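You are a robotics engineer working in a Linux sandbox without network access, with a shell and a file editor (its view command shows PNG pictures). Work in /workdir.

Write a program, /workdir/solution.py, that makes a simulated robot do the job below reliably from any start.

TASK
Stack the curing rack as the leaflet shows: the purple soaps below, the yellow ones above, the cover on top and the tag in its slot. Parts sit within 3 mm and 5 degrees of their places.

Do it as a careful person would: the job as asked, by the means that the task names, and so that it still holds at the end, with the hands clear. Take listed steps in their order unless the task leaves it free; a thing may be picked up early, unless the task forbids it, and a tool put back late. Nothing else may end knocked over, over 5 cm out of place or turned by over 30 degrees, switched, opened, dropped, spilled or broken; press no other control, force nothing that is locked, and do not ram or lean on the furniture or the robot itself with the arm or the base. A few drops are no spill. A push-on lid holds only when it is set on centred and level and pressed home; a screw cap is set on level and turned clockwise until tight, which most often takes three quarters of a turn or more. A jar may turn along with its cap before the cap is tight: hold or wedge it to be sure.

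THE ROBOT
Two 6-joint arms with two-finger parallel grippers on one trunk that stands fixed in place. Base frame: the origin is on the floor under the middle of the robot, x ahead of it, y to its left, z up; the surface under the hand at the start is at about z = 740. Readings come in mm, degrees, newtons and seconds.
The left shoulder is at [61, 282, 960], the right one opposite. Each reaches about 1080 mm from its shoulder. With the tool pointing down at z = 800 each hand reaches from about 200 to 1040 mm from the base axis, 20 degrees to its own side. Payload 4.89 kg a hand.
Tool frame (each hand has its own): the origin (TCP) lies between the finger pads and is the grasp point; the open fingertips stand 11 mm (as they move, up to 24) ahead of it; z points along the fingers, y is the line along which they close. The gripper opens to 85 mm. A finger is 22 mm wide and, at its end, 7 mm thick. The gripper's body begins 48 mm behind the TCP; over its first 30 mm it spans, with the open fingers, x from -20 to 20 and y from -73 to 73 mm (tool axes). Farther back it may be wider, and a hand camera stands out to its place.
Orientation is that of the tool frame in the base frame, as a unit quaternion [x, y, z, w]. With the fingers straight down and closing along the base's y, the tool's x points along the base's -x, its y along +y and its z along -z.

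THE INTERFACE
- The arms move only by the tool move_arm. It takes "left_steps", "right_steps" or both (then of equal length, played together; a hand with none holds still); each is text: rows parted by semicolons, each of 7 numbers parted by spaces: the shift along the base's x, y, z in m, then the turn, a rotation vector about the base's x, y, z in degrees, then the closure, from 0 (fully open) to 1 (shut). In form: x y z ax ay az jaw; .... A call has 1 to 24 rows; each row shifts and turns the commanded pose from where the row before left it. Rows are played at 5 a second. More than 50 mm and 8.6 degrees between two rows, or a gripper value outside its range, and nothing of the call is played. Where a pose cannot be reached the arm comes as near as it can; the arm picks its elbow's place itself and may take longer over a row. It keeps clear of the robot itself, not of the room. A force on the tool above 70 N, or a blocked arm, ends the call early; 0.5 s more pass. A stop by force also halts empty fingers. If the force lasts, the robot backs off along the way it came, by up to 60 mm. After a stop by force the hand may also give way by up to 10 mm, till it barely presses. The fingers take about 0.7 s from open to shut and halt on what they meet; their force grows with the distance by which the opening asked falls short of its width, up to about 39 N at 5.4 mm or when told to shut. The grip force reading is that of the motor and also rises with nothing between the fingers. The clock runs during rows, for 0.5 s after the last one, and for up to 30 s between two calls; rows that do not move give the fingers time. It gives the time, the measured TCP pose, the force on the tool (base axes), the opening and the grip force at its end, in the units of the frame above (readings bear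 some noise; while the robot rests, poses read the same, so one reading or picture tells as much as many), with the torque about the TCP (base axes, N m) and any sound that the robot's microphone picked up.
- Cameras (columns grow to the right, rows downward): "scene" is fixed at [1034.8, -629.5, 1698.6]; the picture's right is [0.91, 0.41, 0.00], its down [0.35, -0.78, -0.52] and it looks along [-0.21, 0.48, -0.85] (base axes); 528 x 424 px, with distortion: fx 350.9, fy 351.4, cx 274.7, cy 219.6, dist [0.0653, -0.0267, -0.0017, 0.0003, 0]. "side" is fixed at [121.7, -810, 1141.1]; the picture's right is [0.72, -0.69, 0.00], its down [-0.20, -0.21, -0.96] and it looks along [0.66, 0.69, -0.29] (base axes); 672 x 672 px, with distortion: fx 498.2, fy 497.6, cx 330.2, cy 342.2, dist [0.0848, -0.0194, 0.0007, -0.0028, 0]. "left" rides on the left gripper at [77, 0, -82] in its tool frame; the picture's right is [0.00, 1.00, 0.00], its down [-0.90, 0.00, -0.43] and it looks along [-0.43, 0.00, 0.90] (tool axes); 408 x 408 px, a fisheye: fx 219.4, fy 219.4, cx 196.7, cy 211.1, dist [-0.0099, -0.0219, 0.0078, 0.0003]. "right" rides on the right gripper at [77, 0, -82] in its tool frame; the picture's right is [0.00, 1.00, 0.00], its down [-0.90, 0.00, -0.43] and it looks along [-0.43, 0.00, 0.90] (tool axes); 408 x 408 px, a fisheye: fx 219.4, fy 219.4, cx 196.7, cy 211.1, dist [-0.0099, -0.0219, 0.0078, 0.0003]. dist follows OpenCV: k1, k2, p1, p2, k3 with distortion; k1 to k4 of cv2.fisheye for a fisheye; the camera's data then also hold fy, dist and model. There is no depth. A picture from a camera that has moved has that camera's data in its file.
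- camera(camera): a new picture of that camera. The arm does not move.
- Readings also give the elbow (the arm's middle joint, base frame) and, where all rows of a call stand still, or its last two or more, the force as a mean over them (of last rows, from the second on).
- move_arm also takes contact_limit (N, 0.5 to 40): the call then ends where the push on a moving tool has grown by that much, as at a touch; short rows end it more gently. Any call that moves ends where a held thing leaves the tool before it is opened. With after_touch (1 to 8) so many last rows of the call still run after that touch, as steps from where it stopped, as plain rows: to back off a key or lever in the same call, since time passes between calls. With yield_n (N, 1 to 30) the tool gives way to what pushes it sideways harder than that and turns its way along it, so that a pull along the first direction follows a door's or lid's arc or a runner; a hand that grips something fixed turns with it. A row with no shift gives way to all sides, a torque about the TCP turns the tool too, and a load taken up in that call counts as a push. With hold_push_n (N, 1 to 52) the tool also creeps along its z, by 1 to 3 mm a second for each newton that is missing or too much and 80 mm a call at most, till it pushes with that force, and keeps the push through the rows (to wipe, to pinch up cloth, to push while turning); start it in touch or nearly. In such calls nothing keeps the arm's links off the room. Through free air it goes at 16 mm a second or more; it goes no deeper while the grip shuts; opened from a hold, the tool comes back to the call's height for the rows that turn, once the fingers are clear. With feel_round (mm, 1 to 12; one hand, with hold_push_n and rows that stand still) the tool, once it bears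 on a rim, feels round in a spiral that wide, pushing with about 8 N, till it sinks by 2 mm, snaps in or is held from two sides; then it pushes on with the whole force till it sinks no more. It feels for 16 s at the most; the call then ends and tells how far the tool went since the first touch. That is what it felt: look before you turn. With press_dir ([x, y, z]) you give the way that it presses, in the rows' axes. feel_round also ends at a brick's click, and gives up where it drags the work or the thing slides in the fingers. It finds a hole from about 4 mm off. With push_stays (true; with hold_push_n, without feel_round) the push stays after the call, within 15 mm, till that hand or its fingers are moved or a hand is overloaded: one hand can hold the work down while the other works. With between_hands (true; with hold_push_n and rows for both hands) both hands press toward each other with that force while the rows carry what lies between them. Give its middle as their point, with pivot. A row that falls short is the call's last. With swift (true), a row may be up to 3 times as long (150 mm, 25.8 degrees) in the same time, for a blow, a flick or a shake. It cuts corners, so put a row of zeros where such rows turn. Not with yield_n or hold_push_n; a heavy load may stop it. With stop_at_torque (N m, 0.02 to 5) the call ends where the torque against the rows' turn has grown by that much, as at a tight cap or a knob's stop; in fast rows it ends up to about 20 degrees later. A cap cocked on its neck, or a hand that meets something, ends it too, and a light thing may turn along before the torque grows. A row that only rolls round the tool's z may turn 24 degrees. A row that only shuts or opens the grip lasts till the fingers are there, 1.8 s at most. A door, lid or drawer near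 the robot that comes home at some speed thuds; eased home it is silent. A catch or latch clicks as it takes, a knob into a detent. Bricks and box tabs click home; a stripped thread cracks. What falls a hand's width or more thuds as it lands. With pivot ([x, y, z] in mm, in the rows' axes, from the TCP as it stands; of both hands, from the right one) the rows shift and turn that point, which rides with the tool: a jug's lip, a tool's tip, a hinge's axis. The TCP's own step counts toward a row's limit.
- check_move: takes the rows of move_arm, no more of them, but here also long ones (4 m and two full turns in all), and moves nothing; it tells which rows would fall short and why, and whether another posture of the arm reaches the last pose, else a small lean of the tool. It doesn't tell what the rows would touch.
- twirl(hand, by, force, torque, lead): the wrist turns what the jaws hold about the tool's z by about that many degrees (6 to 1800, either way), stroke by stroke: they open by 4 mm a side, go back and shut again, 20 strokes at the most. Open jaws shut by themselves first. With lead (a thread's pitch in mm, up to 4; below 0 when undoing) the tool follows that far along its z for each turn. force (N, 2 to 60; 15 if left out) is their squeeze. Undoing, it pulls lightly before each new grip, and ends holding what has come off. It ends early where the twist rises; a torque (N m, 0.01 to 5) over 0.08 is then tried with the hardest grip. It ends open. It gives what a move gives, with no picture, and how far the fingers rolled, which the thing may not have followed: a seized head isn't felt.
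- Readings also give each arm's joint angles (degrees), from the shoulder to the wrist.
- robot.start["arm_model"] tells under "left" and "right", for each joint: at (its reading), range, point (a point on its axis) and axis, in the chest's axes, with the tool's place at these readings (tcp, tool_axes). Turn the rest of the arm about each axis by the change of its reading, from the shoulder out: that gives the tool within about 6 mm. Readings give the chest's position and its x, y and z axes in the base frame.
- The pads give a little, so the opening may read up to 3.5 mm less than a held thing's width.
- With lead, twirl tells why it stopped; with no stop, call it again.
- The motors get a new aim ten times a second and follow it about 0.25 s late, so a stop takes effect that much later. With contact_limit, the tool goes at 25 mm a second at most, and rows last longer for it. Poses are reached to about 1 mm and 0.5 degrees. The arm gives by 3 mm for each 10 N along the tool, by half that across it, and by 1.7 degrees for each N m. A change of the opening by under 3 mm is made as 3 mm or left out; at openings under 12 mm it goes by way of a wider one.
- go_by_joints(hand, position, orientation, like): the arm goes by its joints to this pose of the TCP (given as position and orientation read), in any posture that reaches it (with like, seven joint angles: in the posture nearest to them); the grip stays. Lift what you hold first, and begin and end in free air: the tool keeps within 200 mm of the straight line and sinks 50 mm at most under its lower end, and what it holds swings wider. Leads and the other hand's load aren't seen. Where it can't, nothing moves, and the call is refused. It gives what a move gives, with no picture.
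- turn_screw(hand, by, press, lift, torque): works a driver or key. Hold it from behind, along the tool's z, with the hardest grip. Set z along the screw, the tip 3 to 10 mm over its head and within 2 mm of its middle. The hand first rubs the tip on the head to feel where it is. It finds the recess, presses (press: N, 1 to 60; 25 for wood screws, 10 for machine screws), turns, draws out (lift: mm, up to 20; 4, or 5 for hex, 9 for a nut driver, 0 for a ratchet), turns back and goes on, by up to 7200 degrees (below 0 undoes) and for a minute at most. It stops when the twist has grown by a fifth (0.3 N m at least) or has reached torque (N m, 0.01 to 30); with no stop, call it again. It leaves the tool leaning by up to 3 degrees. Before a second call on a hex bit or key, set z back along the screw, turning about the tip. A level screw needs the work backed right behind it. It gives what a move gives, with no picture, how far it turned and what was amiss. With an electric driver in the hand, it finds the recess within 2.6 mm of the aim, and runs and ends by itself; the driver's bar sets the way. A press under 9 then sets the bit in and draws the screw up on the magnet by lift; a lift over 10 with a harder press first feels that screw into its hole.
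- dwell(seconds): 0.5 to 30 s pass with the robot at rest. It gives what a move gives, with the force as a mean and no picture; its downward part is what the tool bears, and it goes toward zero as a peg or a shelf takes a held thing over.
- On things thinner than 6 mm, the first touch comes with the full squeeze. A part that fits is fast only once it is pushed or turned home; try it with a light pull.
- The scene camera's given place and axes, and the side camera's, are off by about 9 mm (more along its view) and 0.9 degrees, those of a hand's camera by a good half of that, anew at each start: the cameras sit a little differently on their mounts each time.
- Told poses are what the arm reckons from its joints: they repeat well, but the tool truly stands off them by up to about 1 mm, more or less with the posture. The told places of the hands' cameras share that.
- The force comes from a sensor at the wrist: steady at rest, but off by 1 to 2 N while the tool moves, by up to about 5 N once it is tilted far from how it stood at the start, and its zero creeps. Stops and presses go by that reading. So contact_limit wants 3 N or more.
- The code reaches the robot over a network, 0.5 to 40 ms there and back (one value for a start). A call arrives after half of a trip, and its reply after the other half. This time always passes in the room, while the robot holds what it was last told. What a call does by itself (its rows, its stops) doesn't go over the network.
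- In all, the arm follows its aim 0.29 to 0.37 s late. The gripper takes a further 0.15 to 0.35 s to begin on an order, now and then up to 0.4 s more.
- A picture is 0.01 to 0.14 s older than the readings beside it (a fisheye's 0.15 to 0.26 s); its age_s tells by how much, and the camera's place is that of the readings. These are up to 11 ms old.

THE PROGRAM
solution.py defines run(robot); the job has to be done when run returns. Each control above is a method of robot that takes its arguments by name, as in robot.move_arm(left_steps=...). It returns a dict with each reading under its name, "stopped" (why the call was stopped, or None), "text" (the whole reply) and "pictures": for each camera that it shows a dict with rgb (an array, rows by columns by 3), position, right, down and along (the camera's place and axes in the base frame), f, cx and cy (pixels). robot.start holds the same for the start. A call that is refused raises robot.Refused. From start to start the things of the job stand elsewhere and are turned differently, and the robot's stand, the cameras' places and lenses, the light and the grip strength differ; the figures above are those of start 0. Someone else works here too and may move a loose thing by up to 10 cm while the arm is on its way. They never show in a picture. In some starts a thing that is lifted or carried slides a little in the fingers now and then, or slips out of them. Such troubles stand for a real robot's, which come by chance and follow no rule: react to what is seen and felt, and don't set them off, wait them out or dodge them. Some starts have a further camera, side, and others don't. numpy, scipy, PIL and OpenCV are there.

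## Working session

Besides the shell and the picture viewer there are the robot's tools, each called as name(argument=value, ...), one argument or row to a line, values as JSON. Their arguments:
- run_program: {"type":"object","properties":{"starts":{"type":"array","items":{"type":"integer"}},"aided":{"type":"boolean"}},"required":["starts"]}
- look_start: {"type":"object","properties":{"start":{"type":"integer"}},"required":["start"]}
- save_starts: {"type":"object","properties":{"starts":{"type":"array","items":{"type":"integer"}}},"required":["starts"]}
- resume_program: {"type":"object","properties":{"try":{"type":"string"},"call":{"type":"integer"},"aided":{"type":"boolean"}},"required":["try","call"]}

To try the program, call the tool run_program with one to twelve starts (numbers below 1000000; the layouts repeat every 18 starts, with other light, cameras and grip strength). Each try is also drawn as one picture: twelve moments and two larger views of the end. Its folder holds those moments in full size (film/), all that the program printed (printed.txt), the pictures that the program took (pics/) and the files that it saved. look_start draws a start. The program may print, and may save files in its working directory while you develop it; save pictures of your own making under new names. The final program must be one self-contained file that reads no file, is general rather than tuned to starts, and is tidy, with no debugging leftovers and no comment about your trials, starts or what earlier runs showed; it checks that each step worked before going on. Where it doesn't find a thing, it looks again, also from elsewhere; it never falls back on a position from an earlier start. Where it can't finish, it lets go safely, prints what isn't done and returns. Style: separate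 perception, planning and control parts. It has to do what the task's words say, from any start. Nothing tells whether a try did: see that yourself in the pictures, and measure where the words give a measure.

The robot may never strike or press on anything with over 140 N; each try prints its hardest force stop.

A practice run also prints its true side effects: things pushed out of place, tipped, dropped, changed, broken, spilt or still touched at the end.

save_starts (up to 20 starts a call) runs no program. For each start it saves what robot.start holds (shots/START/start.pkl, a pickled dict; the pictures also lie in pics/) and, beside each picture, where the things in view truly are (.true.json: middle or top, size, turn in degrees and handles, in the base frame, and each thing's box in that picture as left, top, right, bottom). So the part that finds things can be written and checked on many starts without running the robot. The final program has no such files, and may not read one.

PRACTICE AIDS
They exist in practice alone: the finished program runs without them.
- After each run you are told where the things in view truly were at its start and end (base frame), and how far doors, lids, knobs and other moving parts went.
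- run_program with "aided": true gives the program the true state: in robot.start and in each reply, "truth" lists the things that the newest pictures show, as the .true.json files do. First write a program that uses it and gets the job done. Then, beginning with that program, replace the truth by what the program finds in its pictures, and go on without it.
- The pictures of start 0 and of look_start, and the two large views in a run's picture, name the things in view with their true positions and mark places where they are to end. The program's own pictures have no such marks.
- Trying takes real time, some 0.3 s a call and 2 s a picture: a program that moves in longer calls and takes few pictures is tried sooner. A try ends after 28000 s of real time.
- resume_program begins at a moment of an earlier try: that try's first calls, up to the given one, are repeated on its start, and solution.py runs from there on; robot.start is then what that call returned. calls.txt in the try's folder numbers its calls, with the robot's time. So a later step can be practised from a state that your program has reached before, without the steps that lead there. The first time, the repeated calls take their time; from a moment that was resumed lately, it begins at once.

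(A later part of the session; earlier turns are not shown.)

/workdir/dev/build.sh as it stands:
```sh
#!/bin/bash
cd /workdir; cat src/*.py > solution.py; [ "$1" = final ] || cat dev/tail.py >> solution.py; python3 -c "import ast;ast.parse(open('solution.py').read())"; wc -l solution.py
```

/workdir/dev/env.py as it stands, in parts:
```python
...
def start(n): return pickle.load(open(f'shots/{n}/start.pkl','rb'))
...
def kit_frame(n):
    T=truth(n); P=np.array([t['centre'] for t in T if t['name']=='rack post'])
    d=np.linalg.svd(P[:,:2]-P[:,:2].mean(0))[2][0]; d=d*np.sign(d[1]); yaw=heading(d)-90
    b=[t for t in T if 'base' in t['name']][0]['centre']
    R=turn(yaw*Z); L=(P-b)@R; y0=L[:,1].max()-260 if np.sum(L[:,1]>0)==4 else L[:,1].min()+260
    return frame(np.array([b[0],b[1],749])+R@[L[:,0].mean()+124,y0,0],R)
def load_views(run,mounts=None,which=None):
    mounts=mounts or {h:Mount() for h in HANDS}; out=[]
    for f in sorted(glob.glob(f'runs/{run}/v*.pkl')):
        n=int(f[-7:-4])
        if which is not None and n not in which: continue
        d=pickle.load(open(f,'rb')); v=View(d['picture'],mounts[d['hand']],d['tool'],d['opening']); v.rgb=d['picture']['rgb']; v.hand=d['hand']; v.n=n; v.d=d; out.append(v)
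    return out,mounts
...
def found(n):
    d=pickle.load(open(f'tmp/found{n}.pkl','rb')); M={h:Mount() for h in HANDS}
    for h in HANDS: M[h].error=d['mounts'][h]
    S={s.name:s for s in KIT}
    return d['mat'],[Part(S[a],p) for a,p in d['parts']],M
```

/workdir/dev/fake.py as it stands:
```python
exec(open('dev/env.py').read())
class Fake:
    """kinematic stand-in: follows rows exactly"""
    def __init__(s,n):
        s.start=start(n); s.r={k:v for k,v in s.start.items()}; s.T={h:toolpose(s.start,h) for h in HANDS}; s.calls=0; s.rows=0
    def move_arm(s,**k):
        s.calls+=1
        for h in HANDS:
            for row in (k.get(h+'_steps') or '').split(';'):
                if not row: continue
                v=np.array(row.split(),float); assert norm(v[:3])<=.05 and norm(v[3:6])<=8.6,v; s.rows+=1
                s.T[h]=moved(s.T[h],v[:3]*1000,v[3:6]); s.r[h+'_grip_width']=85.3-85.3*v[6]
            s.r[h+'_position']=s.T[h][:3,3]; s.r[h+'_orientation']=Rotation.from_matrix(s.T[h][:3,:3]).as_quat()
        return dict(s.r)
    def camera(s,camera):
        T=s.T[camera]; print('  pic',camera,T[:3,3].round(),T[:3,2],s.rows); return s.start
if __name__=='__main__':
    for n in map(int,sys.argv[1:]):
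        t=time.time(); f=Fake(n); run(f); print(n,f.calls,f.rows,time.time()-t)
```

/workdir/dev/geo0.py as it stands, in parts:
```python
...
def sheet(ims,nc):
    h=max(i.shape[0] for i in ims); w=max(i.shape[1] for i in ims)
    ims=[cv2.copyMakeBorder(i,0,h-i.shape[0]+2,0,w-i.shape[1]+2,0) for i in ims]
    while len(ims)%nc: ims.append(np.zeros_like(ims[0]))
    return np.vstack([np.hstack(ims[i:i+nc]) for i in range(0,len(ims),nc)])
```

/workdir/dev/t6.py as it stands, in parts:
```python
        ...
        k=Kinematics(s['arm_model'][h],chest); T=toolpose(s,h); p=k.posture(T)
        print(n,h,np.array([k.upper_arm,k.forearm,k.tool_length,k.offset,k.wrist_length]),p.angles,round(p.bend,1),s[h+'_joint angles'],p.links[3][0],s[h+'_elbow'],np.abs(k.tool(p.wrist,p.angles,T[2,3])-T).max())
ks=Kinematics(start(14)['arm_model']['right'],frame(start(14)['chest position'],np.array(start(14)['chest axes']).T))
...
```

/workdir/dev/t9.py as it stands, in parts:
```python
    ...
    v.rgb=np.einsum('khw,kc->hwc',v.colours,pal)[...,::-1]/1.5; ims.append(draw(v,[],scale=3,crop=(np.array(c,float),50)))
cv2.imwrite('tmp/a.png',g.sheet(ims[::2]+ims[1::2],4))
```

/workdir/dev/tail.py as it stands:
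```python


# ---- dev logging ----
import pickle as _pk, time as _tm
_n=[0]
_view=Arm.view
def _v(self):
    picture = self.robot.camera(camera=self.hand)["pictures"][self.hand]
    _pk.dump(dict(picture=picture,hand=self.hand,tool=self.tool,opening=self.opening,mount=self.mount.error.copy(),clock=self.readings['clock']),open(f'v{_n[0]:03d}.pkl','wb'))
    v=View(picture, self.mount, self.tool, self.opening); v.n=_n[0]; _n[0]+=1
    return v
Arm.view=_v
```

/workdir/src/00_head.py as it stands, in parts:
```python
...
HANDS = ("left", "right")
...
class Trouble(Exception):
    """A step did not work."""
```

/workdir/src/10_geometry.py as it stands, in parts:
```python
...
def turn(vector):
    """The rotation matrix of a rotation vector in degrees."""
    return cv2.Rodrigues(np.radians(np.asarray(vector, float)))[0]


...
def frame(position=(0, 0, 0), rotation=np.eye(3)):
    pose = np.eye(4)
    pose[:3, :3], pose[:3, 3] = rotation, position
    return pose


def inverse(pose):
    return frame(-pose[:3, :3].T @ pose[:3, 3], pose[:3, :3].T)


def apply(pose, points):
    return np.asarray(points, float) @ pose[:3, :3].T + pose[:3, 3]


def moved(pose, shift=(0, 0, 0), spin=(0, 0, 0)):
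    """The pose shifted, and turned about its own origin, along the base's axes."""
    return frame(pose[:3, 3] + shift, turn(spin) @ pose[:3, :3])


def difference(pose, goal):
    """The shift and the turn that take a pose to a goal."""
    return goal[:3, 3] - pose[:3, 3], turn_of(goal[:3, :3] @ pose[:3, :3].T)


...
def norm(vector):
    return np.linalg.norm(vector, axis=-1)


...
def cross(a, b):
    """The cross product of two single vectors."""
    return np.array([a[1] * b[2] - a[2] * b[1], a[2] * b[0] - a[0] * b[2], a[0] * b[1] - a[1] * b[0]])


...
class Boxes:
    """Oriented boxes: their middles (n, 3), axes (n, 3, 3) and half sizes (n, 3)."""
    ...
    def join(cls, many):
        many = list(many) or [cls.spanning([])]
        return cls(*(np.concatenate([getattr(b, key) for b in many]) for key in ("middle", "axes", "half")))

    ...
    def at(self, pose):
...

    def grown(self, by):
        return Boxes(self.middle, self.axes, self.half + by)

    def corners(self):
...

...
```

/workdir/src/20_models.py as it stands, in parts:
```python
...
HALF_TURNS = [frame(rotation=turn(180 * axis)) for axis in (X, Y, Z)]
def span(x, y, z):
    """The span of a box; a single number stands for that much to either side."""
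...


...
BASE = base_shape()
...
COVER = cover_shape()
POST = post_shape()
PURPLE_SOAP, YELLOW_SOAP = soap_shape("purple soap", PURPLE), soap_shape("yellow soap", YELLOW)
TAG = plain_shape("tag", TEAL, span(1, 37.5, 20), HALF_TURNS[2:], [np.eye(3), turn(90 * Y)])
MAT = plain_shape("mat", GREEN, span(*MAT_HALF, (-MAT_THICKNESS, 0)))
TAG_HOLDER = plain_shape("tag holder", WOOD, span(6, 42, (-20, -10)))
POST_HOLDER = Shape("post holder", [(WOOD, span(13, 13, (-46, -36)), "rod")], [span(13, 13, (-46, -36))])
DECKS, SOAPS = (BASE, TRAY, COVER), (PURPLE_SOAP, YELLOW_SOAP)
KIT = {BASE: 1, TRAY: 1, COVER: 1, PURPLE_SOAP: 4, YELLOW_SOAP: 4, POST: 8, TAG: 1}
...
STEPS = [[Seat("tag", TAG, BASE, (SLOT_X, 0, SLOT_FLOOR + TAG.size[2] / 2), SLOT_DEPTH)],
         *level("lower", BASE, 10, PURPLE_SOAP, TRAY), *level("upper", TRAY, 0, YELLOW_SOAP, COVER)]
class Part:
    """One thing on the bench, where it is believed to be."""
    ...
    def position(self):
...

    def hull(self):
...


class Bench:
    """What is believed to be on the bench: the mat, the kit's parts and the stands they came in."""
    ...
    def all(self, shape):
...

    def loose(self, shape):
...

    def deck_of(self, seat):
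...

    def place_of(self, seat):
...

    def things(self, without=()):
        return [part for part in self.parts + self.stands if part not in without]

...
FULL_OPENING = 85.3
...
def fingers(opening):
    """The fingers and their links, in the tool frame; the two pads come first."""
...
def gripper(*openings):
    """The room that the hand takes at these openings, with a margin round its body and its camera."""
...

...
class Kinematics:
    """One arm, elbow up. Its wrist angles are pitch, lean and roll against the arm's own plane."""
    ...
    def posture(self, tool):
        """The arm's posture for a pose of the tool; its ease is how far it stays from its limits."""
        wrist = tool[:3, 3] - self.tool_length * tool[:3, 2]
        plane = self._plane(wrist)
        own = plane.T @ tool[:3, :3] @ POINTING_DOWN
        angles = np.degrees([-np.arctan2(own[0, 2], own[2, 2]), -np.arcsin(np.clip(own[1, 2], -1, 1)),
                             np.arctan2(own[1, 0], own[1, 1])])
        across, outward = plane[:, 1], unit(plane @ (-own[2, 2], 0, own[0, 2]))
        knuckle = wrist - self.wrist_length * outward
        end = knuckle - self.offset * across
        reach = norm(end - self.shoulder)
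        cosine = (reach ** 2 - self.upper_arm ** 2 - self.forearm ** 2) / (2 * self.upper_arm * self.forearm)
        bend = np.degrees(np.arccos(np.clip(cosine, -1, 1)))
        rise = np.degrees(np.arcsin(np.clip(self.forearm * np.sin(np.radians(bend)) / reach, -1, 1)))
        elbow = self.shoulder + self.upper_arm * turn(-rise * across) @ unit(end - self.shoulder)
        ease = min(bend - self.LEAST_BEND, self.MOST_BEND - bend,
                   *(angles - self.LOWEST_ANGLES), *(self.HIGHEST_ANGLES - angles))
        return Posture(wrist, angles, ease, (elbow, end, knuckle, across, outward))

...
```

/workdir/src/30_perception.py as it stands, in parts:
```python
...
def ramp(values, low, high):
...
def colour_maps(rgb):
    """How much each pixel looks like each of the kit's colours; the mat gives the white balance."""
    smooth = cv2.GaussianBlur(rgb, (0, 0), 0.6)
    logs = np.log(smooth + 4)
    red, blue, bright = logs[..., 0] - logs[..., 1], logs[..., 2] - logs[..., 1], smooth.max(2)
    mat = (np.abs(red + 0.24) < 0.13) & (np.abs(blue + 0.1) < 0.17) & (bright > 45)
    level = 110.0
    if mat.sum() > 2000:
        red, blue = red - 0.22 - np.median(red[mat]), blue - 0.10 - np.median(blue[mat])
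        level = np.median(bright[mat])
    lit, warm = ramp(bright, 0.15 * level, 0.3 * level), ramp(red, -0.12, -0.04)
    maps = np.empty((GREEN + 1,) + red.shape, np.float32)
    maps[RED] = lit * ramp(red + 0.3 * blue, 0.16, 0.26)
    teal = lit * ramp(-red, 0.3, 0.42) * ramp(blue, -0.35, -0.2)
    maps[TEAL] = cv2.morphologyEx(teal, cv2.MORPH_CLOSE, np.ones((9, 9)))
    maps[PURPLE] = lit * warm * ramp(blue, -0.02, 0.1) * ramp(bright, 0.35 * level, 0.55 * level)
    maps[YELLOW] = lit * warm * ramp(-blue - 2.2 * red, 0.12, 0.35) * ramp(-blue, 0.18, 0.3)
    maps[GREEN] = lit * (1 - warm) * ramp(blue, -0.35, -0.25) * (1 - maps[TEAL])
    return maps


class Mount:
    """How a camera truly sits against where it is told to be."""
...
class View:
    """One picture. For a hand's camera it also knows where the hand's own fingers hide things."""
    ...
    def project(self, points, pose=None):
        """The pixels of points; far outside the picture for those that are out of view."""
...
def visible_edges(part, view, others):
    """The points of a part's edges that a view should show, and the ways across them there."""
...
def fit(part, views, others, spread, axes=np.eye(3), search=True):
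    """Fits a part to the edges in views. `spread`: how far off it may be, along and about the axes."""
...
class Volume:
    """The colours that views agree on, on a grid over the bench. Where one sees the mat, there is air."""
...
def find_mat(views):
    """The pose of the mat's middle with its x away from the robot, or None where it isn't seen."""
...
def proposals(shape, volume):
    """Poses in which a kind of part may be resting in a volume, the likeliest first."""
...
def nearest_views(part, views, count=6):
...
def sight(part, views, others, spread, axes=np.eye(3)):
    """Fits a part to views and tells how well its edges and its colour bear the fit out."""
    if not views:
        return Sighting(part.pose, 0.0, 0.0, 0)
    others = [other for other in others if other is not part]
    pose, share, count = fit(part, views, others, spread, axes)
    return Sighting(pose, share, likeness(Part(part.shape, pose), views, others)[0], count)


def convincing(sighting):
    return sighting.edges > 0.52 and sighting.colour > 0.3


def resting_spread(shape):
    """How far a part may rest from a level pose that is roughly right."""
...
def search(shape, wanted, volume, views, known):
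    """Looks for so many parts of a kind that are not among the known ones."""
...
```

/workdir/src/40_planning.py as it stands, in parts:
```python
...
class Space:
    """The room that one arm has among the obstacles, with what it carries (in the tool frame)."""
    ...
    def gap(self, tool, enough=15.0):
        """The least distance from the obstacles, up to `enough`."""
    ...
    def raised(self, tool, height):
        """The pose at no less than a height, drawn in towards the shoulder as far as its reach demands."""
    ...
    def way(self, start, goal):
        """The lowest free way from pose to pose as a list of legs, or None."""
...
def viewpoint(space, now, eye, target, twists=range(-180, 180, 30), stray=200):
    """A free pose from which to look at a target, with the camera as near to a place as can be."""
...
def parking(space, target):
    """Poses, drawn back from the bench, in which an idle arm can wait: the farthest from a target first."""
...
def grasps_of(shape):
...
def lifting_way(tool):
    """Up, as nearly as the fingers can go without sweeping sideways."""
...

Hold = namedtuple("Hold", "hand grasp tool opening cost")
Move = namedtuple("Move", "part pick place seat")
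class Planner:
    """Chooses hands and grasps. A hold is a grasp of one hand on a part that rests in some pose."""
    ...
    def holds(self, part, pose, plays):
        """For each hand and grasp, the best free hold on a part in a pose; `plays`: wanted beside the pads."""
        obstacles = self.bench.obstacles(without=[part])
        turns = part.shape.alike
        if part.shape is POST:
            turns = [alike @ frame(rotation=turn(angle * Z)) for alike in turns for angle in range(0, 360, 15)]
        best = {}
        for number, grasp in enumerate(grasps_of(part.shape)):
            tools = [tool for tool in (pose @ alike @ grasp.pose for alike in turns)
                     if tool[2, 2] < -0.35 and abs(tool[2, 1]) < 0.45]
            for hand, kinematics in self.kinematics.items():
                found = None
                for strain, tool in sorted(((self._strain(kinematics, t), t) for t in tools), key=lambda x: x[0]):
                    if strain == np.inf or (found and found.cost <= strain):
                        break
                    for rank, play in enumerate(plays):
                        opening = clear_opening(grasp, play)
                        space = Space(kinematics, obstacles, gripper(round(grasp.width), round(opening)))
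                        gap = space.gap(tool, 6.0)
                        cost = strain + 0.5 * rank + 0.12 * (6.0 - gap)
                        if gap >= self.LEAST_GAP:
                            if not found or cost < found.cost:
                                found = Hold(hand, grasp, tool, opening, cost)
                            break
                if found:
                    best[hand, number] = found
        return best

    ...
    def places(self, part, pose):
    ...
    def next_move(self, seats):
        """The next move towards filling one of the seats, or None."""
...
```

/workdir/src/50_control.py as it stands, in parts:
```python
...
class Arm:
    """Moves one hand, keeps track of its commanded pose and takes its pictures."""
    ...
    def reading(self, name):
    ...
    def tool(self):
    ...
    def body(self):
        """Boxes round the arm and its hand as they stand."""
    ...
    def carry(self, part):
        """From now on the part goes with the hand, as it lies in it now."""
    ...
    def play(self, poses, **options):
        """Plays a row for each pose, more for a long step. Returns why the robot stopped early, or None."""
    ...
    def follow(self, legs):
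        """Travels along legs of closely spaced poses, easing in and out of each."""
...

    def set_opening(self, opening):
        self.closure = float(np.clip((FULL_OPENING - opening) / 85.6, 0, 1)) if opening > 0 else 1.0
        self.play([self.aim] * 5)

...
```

```bash
cd /workdir && python3 - <<'EOF'
p='src/30_perception.py'; s=open(p).read()
s=s.replace("ramp(-red, 0.3, 0.42)","ramp(-red, 0.29, 0.39)").replace("sighting.colour > 0.3","sighting.colour > 0.2")
s=s.replace('''    pose, share, count = fit(part, views, others, spread, axes)
''','''    pose, share, count = fit(part, views, others, spread, axes)
    if part.shape is POST:
        pose = moved(part.pose, pose[:3, 3] - part.position, np.degrees(cross(part.pose[:3, 2], pose[:3, 2])))
''')
s=s.rstrip()+'''


def laid_flat(part, mat):
    """The part's pose, made exactly level if it rests on the mat as nearly as can be seen."""
    heights = part.hull().corners()[:, 2] - mat.position[2]
    axis = part.pose[:3, np.abs(part.pose[2, :3]).argmax()]
    level_ = moved(part.pose, spin=np.degrees(cross(axis * np.sign(axis[2]), Z)))
    lowest = part.shape.hull.at(level_).corners()[:, 2].min() - mat.position[2]
    if part.shape is TAG or abs(lowest) > 2.5 or abs(heights.min() - lowest) > 2.5:
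        return part.pose
    return moved(level_, -lowest * Z)


def stands_of(parts):
    """The holders that upright posts and an upright tag come in."""
    kinds = {POST: POST_HOLDER, TAG: TAG_HOLDER}
    return [Part(kinds[part.shape], part.pose @ (np.eye(4) if part.pose[2, 2] > 0 else HALF_TURNS[0]))
            for part in parts if part.shape in kinds and abs(part.pose[2, 2]) > 0.95]


def misfit(part, pose):
    """How far a part is from a pose, in mm and in degrees, whichever of its like sides is up."""
    if part.shape is POST:
        angle = np.degrees(np.arccos(min(1.0, abs(part.pose[:3, 2] @ pose[:3, 2]))))
    else:
        angle = min(norm(difference(part.pose, pose @ alike)[1]) for alike in part.shape.alike)
    return norm(part.position - pose[:3, 3]), angle


'''
open(p,'w').write(s)
p='src/20_models.py'; s=open(p).read()
s=s.replace('''    def things(self''','''    def rack(self):
        """The base and all that has been put onto it."""
        return self.all(BASE) + list(self.seated.values())

    def shift(self, part, pose):
        """Corrects a part's pose; the whole rack goes with one of its decks."""
        together = self.rack() if part.shape in DECKS and part in self.rack() else [part]
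        change = pose @ inverse(part.pose)
        for member in together:
            member.pose = change @ member.pose

    def things(self''')
s=s.replace("span(1, 37.5, 20), HALF_TURNS[2:], [","span(1, 37.5, 20), (), [")
open(p,'w').write(s)
p='src/40_planning.py'; s=open(p).read()
s=s.replace('''Hold = namedtuple(''','''def clear_of(part, tool, margin):
    """The pose from which a tool comes down on a part: its fingertips so far above the part's top."""
    up = lifting_way(tool)
    rise = (part.hull().corners() @ up).max() - (fingers(0)[:2].at(tool).corners() @ up).min()
    return moved(tool, (rise + margin) * up)


def probes():
    """Sideways offsets to try in turn when a part doesn't go in."""
    rings = [(0.0, 1), (1.0, 5), (2.0, 8)]
    return [radius * turn(360 * (2 * n if count == 5 else 3 * n) / count * Z) @ X
            for radius, count in rings for n in range(count)]


Hold = namedtuple(''')
s=s.replace('Hold = namedtuple("Hold", "hand grasp tool opening cost")','Hold = namedtuple("Hold", "hand grasp tool opening cost pose")').replace("found = Hold(hand, grasp, tool, opening, cost)","found = Hold(hand, grasp, tool, opening, cost, pose)")
open(p,'w').write(s)
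EOF
cat > src/60_job.py <<'EOF'
# ======================================================================================
# Control: the job
# ======================================================================================

class Moved(Trouble):
    """A part was found, but not where the plan had it."""


class Job:
    TOUCH = 6.0

    def __init__(self, robot):
        self.robot = robot
        self.arms = {hand: Arm(robot, hand) for hand in HANDS}
        self.bench = None

    # ---------------------------------------------------------------- getting about

    def other(self, arm):
        return next(other for other in self.arms.values() if other is not arm)

    def nearer(self, point):
        return min(self.arms.values(), key=lambda arm: norm((arm.kinematics.shoulder - point)[:2]))

    def space(self, arm):
        obstacles = Boxes.join([self.bench.obstacles(without=[arm.load]), self.other(arm).body().grown(15)])
        load = None if arm.load is None else arm.load.shape.hull.at(arm.grip)
        return Space(arm.kinematics, obstacles, gripper(round(arm.opening)), load)

    def travel(self, arm, goal):
        legs = self.space(arm).way(arm.aim, goal)
        if legs is None:
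            raise Trouble(f"the {arm.hand} arm has no free way")
        stopped = arm.follow(legs) if legs else None
        if stopped:
            raise Trouble(f"the {arm.hand} arm was stopped on its way: {stopped}")

    def slide(self, arm, goal, **options):
        stopped = arm.slide(goal, **options)
        if stopped:
            raise Trouble(f"the {arm.hand} hand was stopped: {stopped}")

    def park(self, arm):
        poses = parking(self.space(arm), self.bench.mat.position)
        if poses and norm(poses[0][:3, 3] - arm.aim[:3, 3]) > 100:
            self.travel(arm, poses[0])

    # ---------------------------------------------------------------- looking

    def look(self, arm, eye, target, **options):
        """A view of a target from about a place, or None where the arm has no such viewpoint."""
        space = self.space(arm)
        pose = viewpoint(space, arm.aim, eye, target, **options)
        if pose is None or space.way(arm.aim, pose) is None:
            return None
        self.travel(arm, pose)
        return arm.view()

    def survey(self, round_):
        """Views of the whole bench; each round takes them from other places."""
        mat, views = self.bench.mat.pose, []
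        height = max([290] + [part.hull().corners()[:, 2].max() - mat[2, 3] + 170 for part in self.bench.parts])
        ys, rows = [((400, 240, 80, -80, -240, -400), ((-230, -90), (40, 60))),
                    ((460, 320, 160, 10, -160, -320, -480), ((-130, -130), (110, 160)))][round_ % 2]
        stations = [((x, y, height), (aim, 0.95 * y, 0)) for n, y in enumerate(ys) for x, aim in rows[::(-1) ** n]]
        for arm in self.arms.values():
            mine = [(apply(mat, eye), apply(mat, target)) for eye, target in stations
                    if self.nearer(apply(mat, (0, eye[1], 0))) is arm]
            if mine:
                self.park(self.other(arm))
            views += filter(None, (self.look(arm, eye, target) for eye, target in mine))
        return views

    def volume(self, views, floor=0.0):
        return Volume(views, self.bench.mat.pose @ frame((60, 0, floor)), (330, 620), np.arange(-6, 97, 6), 3.0, 650)

    def calibrate(self, arm, base, views):
        """Looks at the base with the hand turned this way and that, to learn how its camera sits."""
        self.park(self.other(arm))
        more = []
        for twist in (-120, -75, -30, 15, 60, 105):
            eye = base.position + turn(twist * Z) @ (-70 if twist % 2 else -20, 0, 230)
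            more += filter(None, [self.look(arm, eye, base.position, twists=(twist, twist - 20, twist + 20))])
        own = nearest_views(base, more + [view for view in views if view.mount is arm.mount], 10)
        arm.mount.calibrated = len(own) > 4 and calibrate(arm.mount, Part(BASE, base.pose), own) > 0.6
        print("calibrated", arm.hand, arm.mount.calibrated, arm.mount.error.round(2))
        return more

    def begin(self):
        """Finds the mat, calibrates the hands' cameras and finds the kit."""
        pictures = self.robot.start["pictures"]
        views = [View(picture, self.arms[name].mount, self.arms[name].tool) if name in HANDS
                 else View(picture, Mount()) for name, picture in pictures.items()]
        pose = find_mat(views)
        if pose is None:
            raise Trouble("the mat is not in sight")
        self.bench = Bench(pose)
        views = self.survey(0)
        base = Part(BASE, proposals(BASE, self.volume(views))[0])
        for arm in self.arms.values():
            if any(view.mount is arm.mount for view in views):
                views += self.calibrate(arm, base, views)
        mat = self.bench.mat
        mat.pose = find_mat(views)
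        for spread in (12, 3):
            mat.pose = fit(mat, views[:12], [], (spread, spread, 1e-3, 1e-3, 1e-3, spread / 6)).pose
        self.take_stock(views)
        self.bench.stands = stands_of(self.bench.parts)

    def take_stock(self, views):
        """Brings what is believed into line with the views: parts that are gone are searched for."""
        bench = self.bench
        for part in [part for part in bench.parts if part not in bench.seated.values()]:
            seen = sight(part, nearest_views(part, views), bench.things(), np.array(resting_spread(part.shape)) / 2)
            if convincing(seen):
                bench.shift(part, seen.pose)
            elif part.shape is not BASE:
                bench.parts.remove(part)
        volume = None
        for shape, count in KIT.items():
            if len(bench.all(shape)) < count:
                volume = volume or self.volume(views)
                bench.parts += search(shape, count - len(bench.all(shape)), volume, views, bench.parts)
        for part in bench.parts:
            if part not in bench.seated.values():
                seen = sight(part, nearest_views(part, views), bench.things(), np.array(resting_spread(part.shape)) / 2)
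                bench.shift(part, laid_flat(Part(part.shape, seen.pose if convincing(seen) else part.pose), bench.mat))
        for tag in bench.loose(TAG):
            if tag.pose[:3, 0] @ bench.mat.pose[:3, 0] < 0:
                tag.pose = tag.pose @ HALF_TURNS[2]
        print("stock", {shape.name: len(bench.all(shape)) for shape in KIT})

    def sight(self, part, view, spread, axes=np.eye(3)):
        return sight(part, [view], self.bench.things(), spread, axes)

    # ---------------------------------------------------------------- taking and placing

    def pick(self, arm, part, hold):
        on_part = inverse(part.pose) @ hold.tool
        planned = part.pose
        if arm.opening < FULL_OPENING - 3:
            arm.set_opening(FULL_OPENING)
        space = self.space(arm)
        high = space.raised(hold.tool, clear_of(part, hold.tool, 45)[2, 3])
        while space.gap(high) < 15:
            high = space.raised(hold.tool, high[2, 3] + 10)
        self.travel(arm, high)
        for spread in ((4, 4, 0.5, 0.3, 0.3, 5), (2, 2, 0.5, 0.3, 0.3, 2)):
            seen = self.sight(part, arm.view(), spread)
            if not convincing(seen):
                raise Trouble(f"the {part.shape.name} is not where it was")
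            part.pose = seen.pose
            distance, angle = misfit(part, planned)
            if distance > 4 or angle > 4:
                raise Moved(f"the {part.shape.name} has moved")
            if hold.opening < arm.opening - 3:
                arm.set_opening(hold.opening)
            self.travel(arm, clear_of(part, part.pose @ on_part, 8))
        self.slide(arm, part.pose @ on_part, step=4, limit=self.TOUCH + 2)
        nominal = inverse(on_part)
        shift, spin = difference(nominal, inverse(arm.tool) @ part.pose)
        arm.set_opening(0)
        if not -3.5 < arm.opening - hold.grasp.width < 2.5 or arm.opening < 0.8:
            raise Trouble(f"the fingers closed to {arm.opening} mm on the {part.shape.name}")
        arm.load, arm.grip = part, moved(nominal, shift * (1, 0, 1), spin * (0, 1, 0))
        self.slide(arm, moved(arm.aim, 30 * lifting_way(arm.aim)), step=5)

    def check_load(self, arm, view):
        """Measures how the part lies in the hand; it can only slide and swing between the pads."""
        part = arm.load
        seen = self.sight(part, view, (1.5, 0.3, 1.5, 0.3, 1.5, 0.3), arm.tool[:3, :3])
        if not convincing(seen):
            seen = self.sight(part, view, (6, 0.3, 6, 0.3, 8, 0.3), arm.tool[:3, :3])
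        if not convincing(seen):
            raise Trouble(f"the {part.shape.name} can't be made out in the hand")
        part.pose = seen.pose
        arm.carry(part)

    def check_rack(self, deck, view):
        seen = self.sight(deck, view, (2.5, 2.5, 0.5, 0.05, 0.05, 1))
        if not convincing(seen):
            raise Trouble("the rack is not where it was")
        self.bench.shift(deck, seen.pose)

    def place(self, arm, move):
        part, hold, seat = move.part, move.place, move.seat
        facing = inverse(hold.pose) @ hold.tool @ inverse(inverse(move.pick.pose) @ move.pick.tool)

        def goal(rise=0.0, aside=np.zeros(3)):
            pose = (hold.pose if seat is None else self.bench.place_of(seat)) @ facing
            return moved(pose, aside + rise * Z) @ inverse(arm.grip)

        depth = seat.depth if seat else 0.0
        if seat and part.shape in DECKS:
            self.travel(arm, goal(depth + 45, -150 * self.bench.deck_of(seat).pose[:3, 0]))
            view = arm.view()
            self.check_load(arm, view)
            self.check_rack(self.bench.deck_of(seat), view)
        for rise in (25, 5):
            self.travel(arm, goal(depth + rise))
            view = arm.view()
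            self.check_load(arm, view)
            if seat and part.shape is not COVER:
                self.check_rack(self.bench.deck_of(seat), view)
        for aside in probes() if seat else [np.zeros(3)]:
            self.slide(arm, goal(depth + 3, aside), step=3)
            arm.trim(goal(depth + 3, aside))
            arm.slide(moved(arm.aim, -(depth + 5) * Z), step=1.5, limit=self.TOUCH)
            height = arm.tool[2, 3] - goal()[2, 3]
            print("   insert", aside.round(1), "height", round(height, 1), arm.reading("ft_force"), difference(goal(), arm.tool)[0].round(2))
            if height < 3.0:
                break
            self.slide(arm, moved(arm.aim, (depth + 3 - height) * Z), step=3)
        else:
            raise Trouble(f"the {part.shape.name} does not go in")
        arm.carry(None)
        arm.set_opening(hold.opening)
        part.pose = (hold.pose if seat is None else self.bench.place_of(seat)) @ facing
        self.slide(arm, clear_of(part, arm.aim, 20), step=6)
        seen = self.sight(part, arm.view(), (2, 2, 2, 2, 2, 2))
        distance, angle = misfit(part, seen.pose)
        print("   placed", round(distance, 1), round(angle, 1), [v.round(1) for v in difference(part.pose, seen.pose)])
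        if seat:
            self.bench.seated[seat] = part

    def fill(self, seats):
        while True:
            waiting = [seat for seat in seats if seat not in self.bench.seated]
            if not waiting:
                return
            usable = {hand: arm.kinematics for hand, arm in self.arms.items() if arm.mount.calibrated}
            move = Planner(self.bench, usable).next_move(waiting)
            if move is None:
                raise Trouble(f"no way was found to bring a {seats[0].shape.name} to its place")
            print("move", move.part.shape.name, move.part.position.round(), move.seat and move.seat.name, move.pick.hand,
                  move.pick.grasp.width, move.pick.tool[:3, 2].round(2), move.place.tool[:3, 2].round(2))
            arm = self.arms[move.pick.hand]
            self.park(self.other(arm))
            try:
                self.pick(arm, move.part, move.pick)
            except Moved as trouble:
                print(trouble)
                continue
            self.place(arm, move)


def run(robot):
    job = Job(robot)
    try:
        job.begin()
        for seats in STEPS:
            job.fill(seats)
    except Trouble as trouble:
        print("not done:", trouble)
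        return
    for arm in job.arms.values():
        job.park(arm)
EOF
python3 - <<'EOF'
p='/workdir/src/50_control.py'; s=open(p).read()
s=s.replace('''    def set_opening(''','''    def trim(self, goal):
        """Takes out what the arm has fallen short of a pose."""
        shift, spin = difference(self.tool, goal)
        if norm(shift) > 0.35 or norm(spin) > 0.25:
            self.play([moved(self.aim, shift, spin)] * 3)

    def set_opening(''')
open(p,'w').write(s)
EOF
cat >> dev/tail.py <<'EOF'
np.set_printoptions(suppress=True,precision=2,linewidth=200)
_sight=Job.sight
def _s(self,part,view,spread,axes=np.eye(3)):
    r=_sight(self,part,view,spread,axes); d=difference(part.pose,r.pose)
    print(f'     v{view.n} {part.shape.name}: e{r.edges:.2f} c{r.colour:.2f} n{r.count}',axes.T@d[0],axes.T@d[1])
    _pk.dump(dict(part=(part.shape.name,part.pose,r.pose),things=[(p.shape.name,p.pose) for p in self.bench.things() if p is not part],spread=spread,axes=axes),open(f's{view.n:03d}_{part.shape.name.split()[0]}.pkl','wb'))
    return r
Job.sight=_s
EOF
cat > dev/t10.py <<'EOF'
exec(open('dev/env.py').read())
for sh in KIT: t=time.time(); print(sh.name,len(grasps_of(sh)),round(time.time()-t,1),end='; ')
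print()
for n in map(int,sys.argv[1:]):
    mat,parts,M=found(n); b=Bench(kit_frame(n)@frame((10,0,0))); b.parts=parts
    for p in parts: p.pose=laid_flat(p,b.mat)
    b.stands=stands_of(parts); s=start(n); chest=frame(s['chest position'],np.array(s['chest axes']).T)
    K={h:Kinematics(s['arm_model'][h],chest) for h in (HANDS if n!=2 else ('left',))}
    tilt=lambda T: round(np.degrees(np.arccos(-T[2,2])))
    out=[]; t=time.time()
    for seats in STEPS:
        for _ in range(12):
            w=[x for x in seats if x not in b.seated]
            if not w: break
            m=Planner(b,K).next_move(w)
            if m is None: out.append('NONE '+seats[0].name); break
            out.append(f"{m.part.shape.name[:3]}{'' if m.seat else '>stage'} {m.pick.hand[0]} w{m.pick.grasp.width:.0f} {tilt(m.pick.tool)}/{tilt(m.place.tool)} o{m.pick.opening:.0f} c{m.pick.cost+m.place.cost:.1f}")
            m.part.pose=m.place.tool@inverse(m.pick.tool)@m.part.pose
            if m.seat: b.seated[m.seat]=m.part
    print(n,round(time.time()-t),' | '.join(out))
EOF
(python3 dev/t10.py 0 1 2 > tmp/o1 2>&1 &) ; timeout 500 python3 dev/t10.py 4 11 13 >tmp/o2 2>&1; sleep 5; cat tmp/o1 tmp/o2
```

```text
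base 52 0.0; tray 48 0.0; cover 20 0.0; purple soap 226 0.1; yellow soap 226 0.1; post 84 0.0; tag 28 0.0; 
0 92 NONE tag | pur l w26 45/45 o40 c2.6 | NONE purple soap 1 | pos r w20 15/15 o34 c0.3 | pos l w20 30/30 o34 c0.8 | pos r w20 45/45 o34 c1.7 | pos l w20 45/45 o34 c1.9 | NONE tray | NONE yellow soap 1 | pos l w20 30/30 o34 c0.8 | pos l w20 55/55 o34 c2.5 | NONE upper post 1 | NONE cover
1 78 NONE tag | pur>stage l w26 35/35 o40 c1.6 | pur l w26 55/55 o40 c3.7 | NONE purple soap 1 | pos r w20 30/30 o34 c0.8 | pos l w20 45/45 o34 c1.7 | pos r w20 45/45 o34 c1.8 | pos l w20 55/55 o34 c2.6 | NONE tray | NONE yellow soap 1 | pos l w20 45/45 o34 c1.6 | pos l w20 55/55 o34 c2.5 | NONE upper post 1 | NONE cover
2 21 tag l w2 1/0 o16 c0.3 | pur l w26 0/0 o40 c0.1 | pur l w80 45/45 o85 c2.2 | pur l w80 35/55 o85 c2.5 | pur>stage l w58 0/0 o72 c0.2 | pur l w80 45/45 o85 c3.2 | pos l w20 0/0 o34 c0.0 | pos l w20 0/0 o34 c0.0 | pos l w20 0/0 o34 c0.0 | pos l w20 0/0 o34 c0.1 | tra l w26 0/0 o40 c0.6 | yel l w26 15/15 o40 c0.4 | yel l w80 0/0 o85 c0.8 | yel l w80 56/45 o85 c2.2 | yel l w80 65/25 o85 c3.2 | pos l w20 0/0 o34 c0.0 | pos l w20 0/0 o34 c0.1 | pos l w20 0/0 o34 c0.0 | pos l w20 15/15 o34 c0.2 | NONE cover
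base 52 0.0; tray 48 0.0; cover 20 0.0; purple soap 226 0.1; yellow soap 226 0.1; post 84 0.0; tag 28 0.0; 
4 84 tag l w2 30/30 o16 c1.9 | pur l w26 25/25 o40 c0.8 | pur l w26 35/35 o40 c1.6 | NONE purple soap 1 | pos l w20 15/15 o34 c0.3 | pos r w20 15/15 o34 c0.3 | pos l w20 30/30 o34 c0.8 | pos r w20 30/30 o34 c1.2 | NONE tray | NONE yellow soap 1 | pos l w20 30/30 o34 c0.7 | pos l w20 55/55 o34 c2.4 | pos l w20 45/45 o34 c2.0 | NONE upper post 1 | NONE cover
11 88 NONE tag | NONE purple soap 1 | pos l w20 30/30 o34 c0.8 | pos r w20 30/30 o34 c1.5 | pos l w20 45/45 o34 c2.2 | pos r w20 55/55 o34 c2.6 | NONE tray | NONE yellow soap 1 | pos l w20 45/41 o34 c1.8 | pos l w20 55/51 o34 c2.3 | NONE upper post 1 | NONE cover
13 85 NONE tag | pur>stage l w80 25/65 o85 c3.9 | pur l w26 35/35 o40 c2.1 | NONE purple soap 1 | pos r w20 30/30 o34 c0.8 | pos l w20 30/30 o34 c0.8 | pos l w20 45/45 o34 c1.7 | pos r w20 45/45 o34 c2.0 | NONE tray | NONE yellow soap 1 | pos l w20 30/30 o34 c0.8 | pos l w20 30/30 o34 c1.6 | pos l w20 55/55 o34 c3.0 | pos l w20 55/55 o34 c3.2 | NONE cover
```

```bash
cd /workdir && sed -i 's/unit(plane @ (-own\[2, 2\], 0, own\[0, 2\]))/unit(plane @ (own[2, 2], 0, -own[0, 2]))/' src/20_models.py && sed -i 's/p.links\[3\]\[0\]/p.joints[0]/g; s/p.bend/p.ease/g' dev/t6.py && python3 dev/t6.py | tail -4 | cut -c1-200; (python3 dev/t10.py 0 1 2 > tmp/o1 2>&1 &) ; timeout 500 python3 dev/t10.py 4 11 13 >tmp/o2 2>&1; sleep 5; cat tmp/o1 tmp/o2 | grep -v ^base
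```

```text
(array([ -3.96,   3.96, -49.35]), np.float64(28.4), array([ 367.14, -310.9 , 1232.85]), np.float64(0.0)) [19.5, 50.1, 0.0, 52.3, 98.4, 86.0, 49.4] [365.0, -304.0, 1233.0]
(array([  0.52,  10.53, -92.04]), np.float64(36.0), array([ 356.63, -330.12, 1250.85]), np.float64(0.0)) [16.9, 46.8, 0.0, 60.0, 107.4, 79.5, 92.1] [354.1, -322.9, 1251.2]
(array([ 22.06, -10.31, -24.31]), np.float64(50.5), array([ 259.99, -320.55, 1321.52]), np.float64(0.0)) [26.4, 31.7, 0.0, 94.4, 148.2, 100.3, 24.2] [257.2, -314.1, 1322.1]
(array([-19.56,   6.3 , -16.78]), np.float64(-17.0), array([ 446.77, -294.39, 1084.17]), np.float64(0.0)) [18.0, 73.5, 0.0, 5.9, 59.9, 83.7, 16.8] [445.2, -286.8, 1081.0]
/workdir/dev/t10.py:9: RuntimeWarning: invalid value encountered in arccos
  tilt=lambda T: round(np.degrees(np.arccos(-T[2,2])))
Traceback (most recent call last):
  File "/workdir/dev/t10.py", line 17, in <module>
    out.append(f"{m.part.shape.name[:3]}{'' if m.seat else '>stage'} {m.pick.hand[0]} w{m.pick.grasp.width:.0f} {tilt(m.pick.tool)}/{tilt(m.place.tool)} o{m.pick.opening:.0f} c{m.pick.cost+m.place.cost:.1f}")
                                                                                                                                     ~~~~^^^^^^^^^^^^^^
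  File "/workdir/dev/t10.py", line 9, in <lambda>
    tilt=lambda T: round(np.degrees(np.arccos(-T[2,2])))
                   ~~~~~^^^^^^^^^^^^^^^^^^^^^^^^^^^^^^^^
ValueError: cannot convert float NaN to integer
/workdir/dev/t10.py:9: RuntimeWarning: invalid value encountered in arccos
  tilt=lambda T: round(np.degrees(np.arccos(-T[2,2])))
4 35 tag l w2 2/0 o16 c0.3 | pur l w26 0/0 o40 c0.1 | pur l w26 0/0 o40 c0.1 | pur l w26 0/0 o40 c0.1 | pur>stage l w80 25/65 o85 c3.1 | pur l w26 0/0 o40 c0.1 | pos r w20 0/0 o34 c0.0 | pos l w20 0/0 o34 c0.0 | pos l w20 0/0 o34 c0.1 | pos r w20 0/0 o34 c0.0 | tra l w26 0/0 o40 c0.5 | yel r w26 0/0 o40 c0.0 | yel r w80 0/0 o85 c0.5 | yel r w80 45/45 o85 c2.0 | yel r w80 55/35 o85 c2.4 | pos r w20 0/0 o34 c0.0 | pos r w20 0/0 o34 c0.1 | pos l w20 0/0 o34 c0.0 | pos r w20 0/0 o34 c0.0 | cov r w18 2/0 o32 c0.4
11 41 tag r w2 1/0 o16 c0.3 | pur l w80 45/45 o85 c2.0 | pur l w80 45/45 o85 c2.3 | pur>stage l w58 0/0 o72 c0.2 | pur l w80 55/35 o85 c3.0 | pur>stage l w80 15/15 o85 c0.3 | pur l w80 65/25 o85 c3.2 | pos r w20 0/0 o34 c0.0 | pos l w20 0/0 o34 c0.1 | pos l w20 15/15 o34 c0.3 | pos r w20 15/15 o34 c0.3 | tra l w26 26/30 o40 c1.0 | yel r w26 15/15 o40 c0.2 | yel r w80 56/45 o85 c2.4 | yel r w80 55/35 o85 c2.1 | yel>stage r w80 45/45 o85 c2.2 | yel r w26 25/25 o40 c1.4 | pos r w20 0/0 o34 c0.1 | pos l w20 0/0 o34 c0.1 | pos l w20 15/15 o34 c0.2 | pos r w20 15/15 o34 c0.6 | cov r w18 45/45 o32 c3.0
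Traceback (most recent call last):
  File "/workdir/dev/t10.py", line 17, in <module>
    out.append(f"{m.part.shape.name[:3]}{'' if m.seat else '>stage'} {m.pick.hand[0]} w{m.pick.grasp.width:.0f} {tilt(m.pick.tool)}/{tilt(m.place.tool)} o{m.pick.opening:.0f} c{m.pick.cost+m.place.cost:.1f}")
                                                                                                                                     ~~~~^^^^^^^^^^^^^^
  File "/workdir/dev/t10.py", line 9, in <lambda>
    tilt=lambda T: round(np.degrees(np.arccos(-T[2,2])))
                   ~~~~~^^^^^^^^^^^^^^^^^^^^^^^^^^^^^^^^
ValueError: cannot convert float NaN to integer
```

```bash
cd /workdir && sed -i 's/np.arccos(-T\[2,2\])/np.arccos(min(1,-T[2,2]))/' dev/t10.py && dev/build.sh
```

```text
1562 solution.py
```

run_program(
  starts=[4,11],
)

```text
start 4: the program ran to its end; ended at 167 s after 64 calls; force stops 0; side effects: none; picture: runs/008_start4/film.png
truly, at the start (base frame, mm): curing rack base middle [738.0, -21.0, 766.0], turned -82.0 degrees; fresh lavender soap middle [594.0, 353.0, 762.0], turned 177.0 degrees; rack post middle [630.0, 80.0, 795.0], turned -90.0 degrees; fresh lavender soap middle [718.0, 225.0, 778.0], turned -92.0 degrees; rack post middle [630.0, 135.0, 795.0], turned -90.0 degrees; fresh lavender soap middle [718.0, 285.0, 778.0], turned -89.0 degrees; rack post middle [630.0, 190.0, 795.0], turned -90.0 degrees; fresh lavender soap middle [718.0, 345.0, 778.0], turned -93.0 degrees; rack post middle [630.0, 245.0, 795.0], turned -90.0 degrees; fresh lemongrass soap middle [718.0, -195.0, 778.0], turned -87.0 degrees; rack post middle [630.0, -110.0, 795.0], turned -90.0 degrees; fresh lemongrass soap middle [719.0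, -242.0, 762.0], turned 170.0 degrees; rack post middle [630.0, -165.0, 795.0], turned -90.0 degrees; fresh lemongrass soap middle [718.0, -315.0, 778.0], turned -89.0 degrees; rack post middle [630.0, -220.0, 795.0], turned -90.0 degrees; fresh lemongrass soap middle [667.0, -407.0, 762.0], turned -72.0 degrees
truly, at the end (base frame, mm): curing rack base middle [738.0, -21.0, 766.0], turned -82.0 degrees; fresh lavender soap middle [594.0, 353.0, 762.0], turned 177.0 degrees; rack post middle [630.0, 80.0, 795.0], turned -90.0 degrees; fresh lavender soap middle [718.0, 225.0, 778.0], turned -92.0 degrees; rack post middle [630.0, 135.0, 795.0], turned -90.0 degrees; fresh lavender soap middle [718.0, 285.0, 778.0], turned -89.0 degrees; rack post middle [630.0, 190.0, 795.0], turned -90.0 degrees; fresh lavender soap middle [718.0, 345.0, 778.0], turned -93.0 degrees; rack post middle [630.0, 245.0, 795.0], turned -90.0 degrees; fresh lemongrass soap middle [718.0, -195.0, 778.0], turned -87.0 degrees; rack post middle [630.0, -110.0, 795.0], turned -90.0 degrees; fresh lemongrass soap middle [719.0, -242.0, 762.0], turned 170.0 degrees; rack post middle [630.0, -165.0, 795.0], turned -90.0 degrees; fresh lemongrass soap middle [718.0, -315.0, 778.0], turned -89.0 degrees; rack post middle [630.0, -220.0, 795.0], turned -90.0 degrees; fresh lemongrass soap middle [667.0, -407.0, 762.0], turned -72.0 degrees
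calibrated left True [ 1.11 -1.01  6.2  -0.25  0.11 -0.32]
calibrated right True [ 9.02  1.07  2.43  0.12  0.26 -0.63]
stock {'base': 1, 'tray': 1, 'cover': 1, 'purple soap': 4, 'yellow soap': 4, 'post': 8, 'tag': 1}
move tag [623. -15. 764.] tag left 2.0 [-0.05  0.01 -1.  ] [-0.  0. -1.]
     v24 tag: e0.73 c0.70 n89 [ 0.35 -0.06  0.01] [ 0.   -0.    0.25]
     v25 tag: e0.54 c-0.03 n121 [ 3.6   0.29 -0.01] [-0.    0.   -2.37]
not done: the tag is not where it was

start 11: the program ran to its end; ended at 176 s after 64 calls; force stops 0; side effects: none; picture: runs/008_start11/film.png
truly, at the start (base frame, mm): curing rack base middle [854.0, 35.0, 766.0], turned -90.0 degrees; fresh lavender soap middle [797.0, 241.0, 762.0], turned 178.0 degrees; rack post middle [730.0, 130.0, 795.0], turned -90.0 degrees; fresh lavender soap middle [705.0, 394.0, 762.0], turned 163.0 degrees; rack post middle [730.0, 185.0, 795.0], turned -90.0 degrees; fresh lavender soap middle [805.0, 363.0, 762.0], turned 178.0 degrees; rack post middle [730.0, 240.0, 795.0], turned -90.0 degrees; fresh lavender soap middle [820.0, 461.0, 762.0], turned 104.0 degrees; rack post middle [730.0, 295.0, 795.0], turned -90.0 degrees; fresh lemongrass soap middle [706.0, -316.0, 762.0], turned 173.0 degrees; rack post middle [730.0, -60.0, 795.0], turned -90.0 degrees; fresh lemongrass soap middle [754.0, -384.0, 762.0], turned -92.0 degrees; rack post middle [730.0, -115.0, 795.0], turned -90.0 degrees; fresh lemongrass soap middle [818.0, -265.0, 778.0], turned -89.0 degrees; rack post middle [730.0, -170.0, 795.0], turned -90.0 degrees; fresh lemongrass soap middle [685.0, -73.0, 761.0], turned -180.0 degrees
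truly, at the end (base frame, mm): curing rack base middle [854.0, 35.0, 766.0], turned -90.0 degrees; fresh lavender soap middle [797.0, 241.0, 762.0], turned 178.0 degrees; rack post middle [730.0, 130.0, 795.0], turned -90.0 degrees; fresh lavender soap middle [705.0, 394.0, 762.0], turned 163.0 degrees; rack post middle [730.0, 185.0, 795.0], turned -90.0 degrees; fresh lavender soap middle [805.0, 363.0, 762.0], turned 178.0 degrees; rack post middle [730.0, 240.0, 795.0], turned -90.0 degrees; fresh lavender soap middle [820.0, 461.0, 762.0], turned 104.0 degrees; rack post middle [730.0, 295.0, 795.0], turned -90.0 degrees; fresh lemongrass soap middle [706.0, -316.0, 762.0], turned 173.0 degrees; rack post middle [730.0, -60.0, 795.0], turned -90.0 degrees; fresh lemongrass soap middle [754.0, -384.0, 762.0], turned -92.0 degrees; rack post middle [730.0, -115.0, 795.0], turned -90.0 degrees; fresh lemongrass soap middle [818.0, -265.0, 778.0], turned -89.0 degrees; rack post middle [730.0, -170.0, 795.0], turned -90.0 degrees; fresh lemongrass soap middle [685.0, -73.0, 761.0], turned -180.0 degrees
calibrated left True [ 2.29  1.36 12.95  0.54  0.24  0.02]
calibrated right True [-2.94  7.   -6.23  0.08  0.13  0.63]
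stock {'base': 1, 'tray': 1, 'cover': 1, 'purple soap': 4, 'yellow soap': 4, 'post': 8, 'tag': 1}
move tag [725.  35. 769.] tag right 2.0 [-0.05 -0.04 -1.  ] [-0.  0. -1.]
     v24 tag: e0.66 c0.30 n87 [0.61 0.03 0.  ] [0.   0.01 1.18]
     v25 tag: e0.56 c0.08 n114 [ 1.5   0.39 -0.01] [ 0.   -0.03  0.07]
not done: the tag is not where it was
```

```bash
cd /workdir && cat >> dev/env.py <<'EOF'
SH={s.name:s for s in (*KIT,TAG_HOLDER,POST_HOLDER)}
def load_sight(run,n,name):
    V,M=load_views(run,which=[n]); v=V[0]; v.mount.error=v.d['mount']
    d=pickle.load(open(glob.glob(f'runs/{run}/s{n:03d}_{name}*.pkl')[0],'rb'))
    return v,Part(SH[d['part'][0]],d['part'][1]),Part(SH[d['part'][0]],d['part'][2]),[Part(SH[a],p) for a,p in d['things']],d
EOF
cat > dev/show.py <<'EOF'
# show.py scale radius run:n:name ...   (red = prior, green = fitted)
exec(open('dev/env.py').read())
sc=float(sys.argv[1]); r=int(sys.argv[2]); ims=[]
for a in sys.argv[3:]:
    run,n,name=a.split(':'); v,p0,p1,oth,d=load_sight(run,int(n),name)
    g_=min(2.5,130/np.median(v.rgb.max(2)))
    im=cv2.resize(np.clip(v.rgb[...,::-1]*g_,0,255).astype(np.uint8),None,fx=sc,fy=sc,interpolation=cv2.INTER_CUBIC)
    for p,col in ((p0,(0,0,255)),(p1,(0,255,0))):
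        loc,_=visible_edges(p,v,oth)
        for u in v.project(apply(p.pose,loc)): cv2.circle(im,tuple(np.rint((u+.5)*sc-.5).astype(int)),int(sc>=3),col,-1)
    if r:
        c=(v.project(p1.position[None])[0]*sc).astype(int); R=int(r*sc); im=cv2.copyMakeBorder(im,R,R,R,R,0)[c[1]:c[1]+2*R,c[0]:c[0]+2*R].copy()
    cv2.putText(im,a[4:],(4,14),0,.45,(0,255,255),1); ims.append(im)
cv2.imwrite('tmp/a.png',g.sheet(ims,min(len(ims),max(1,1400//ims[0].shape[1]))))
EOF
python3 dev/show.py 2.5 68 008_start4:24:tag 008_start4:25:tag 008_start11:24:tag 008_start11:25:tag
```

```text
(no output)
```

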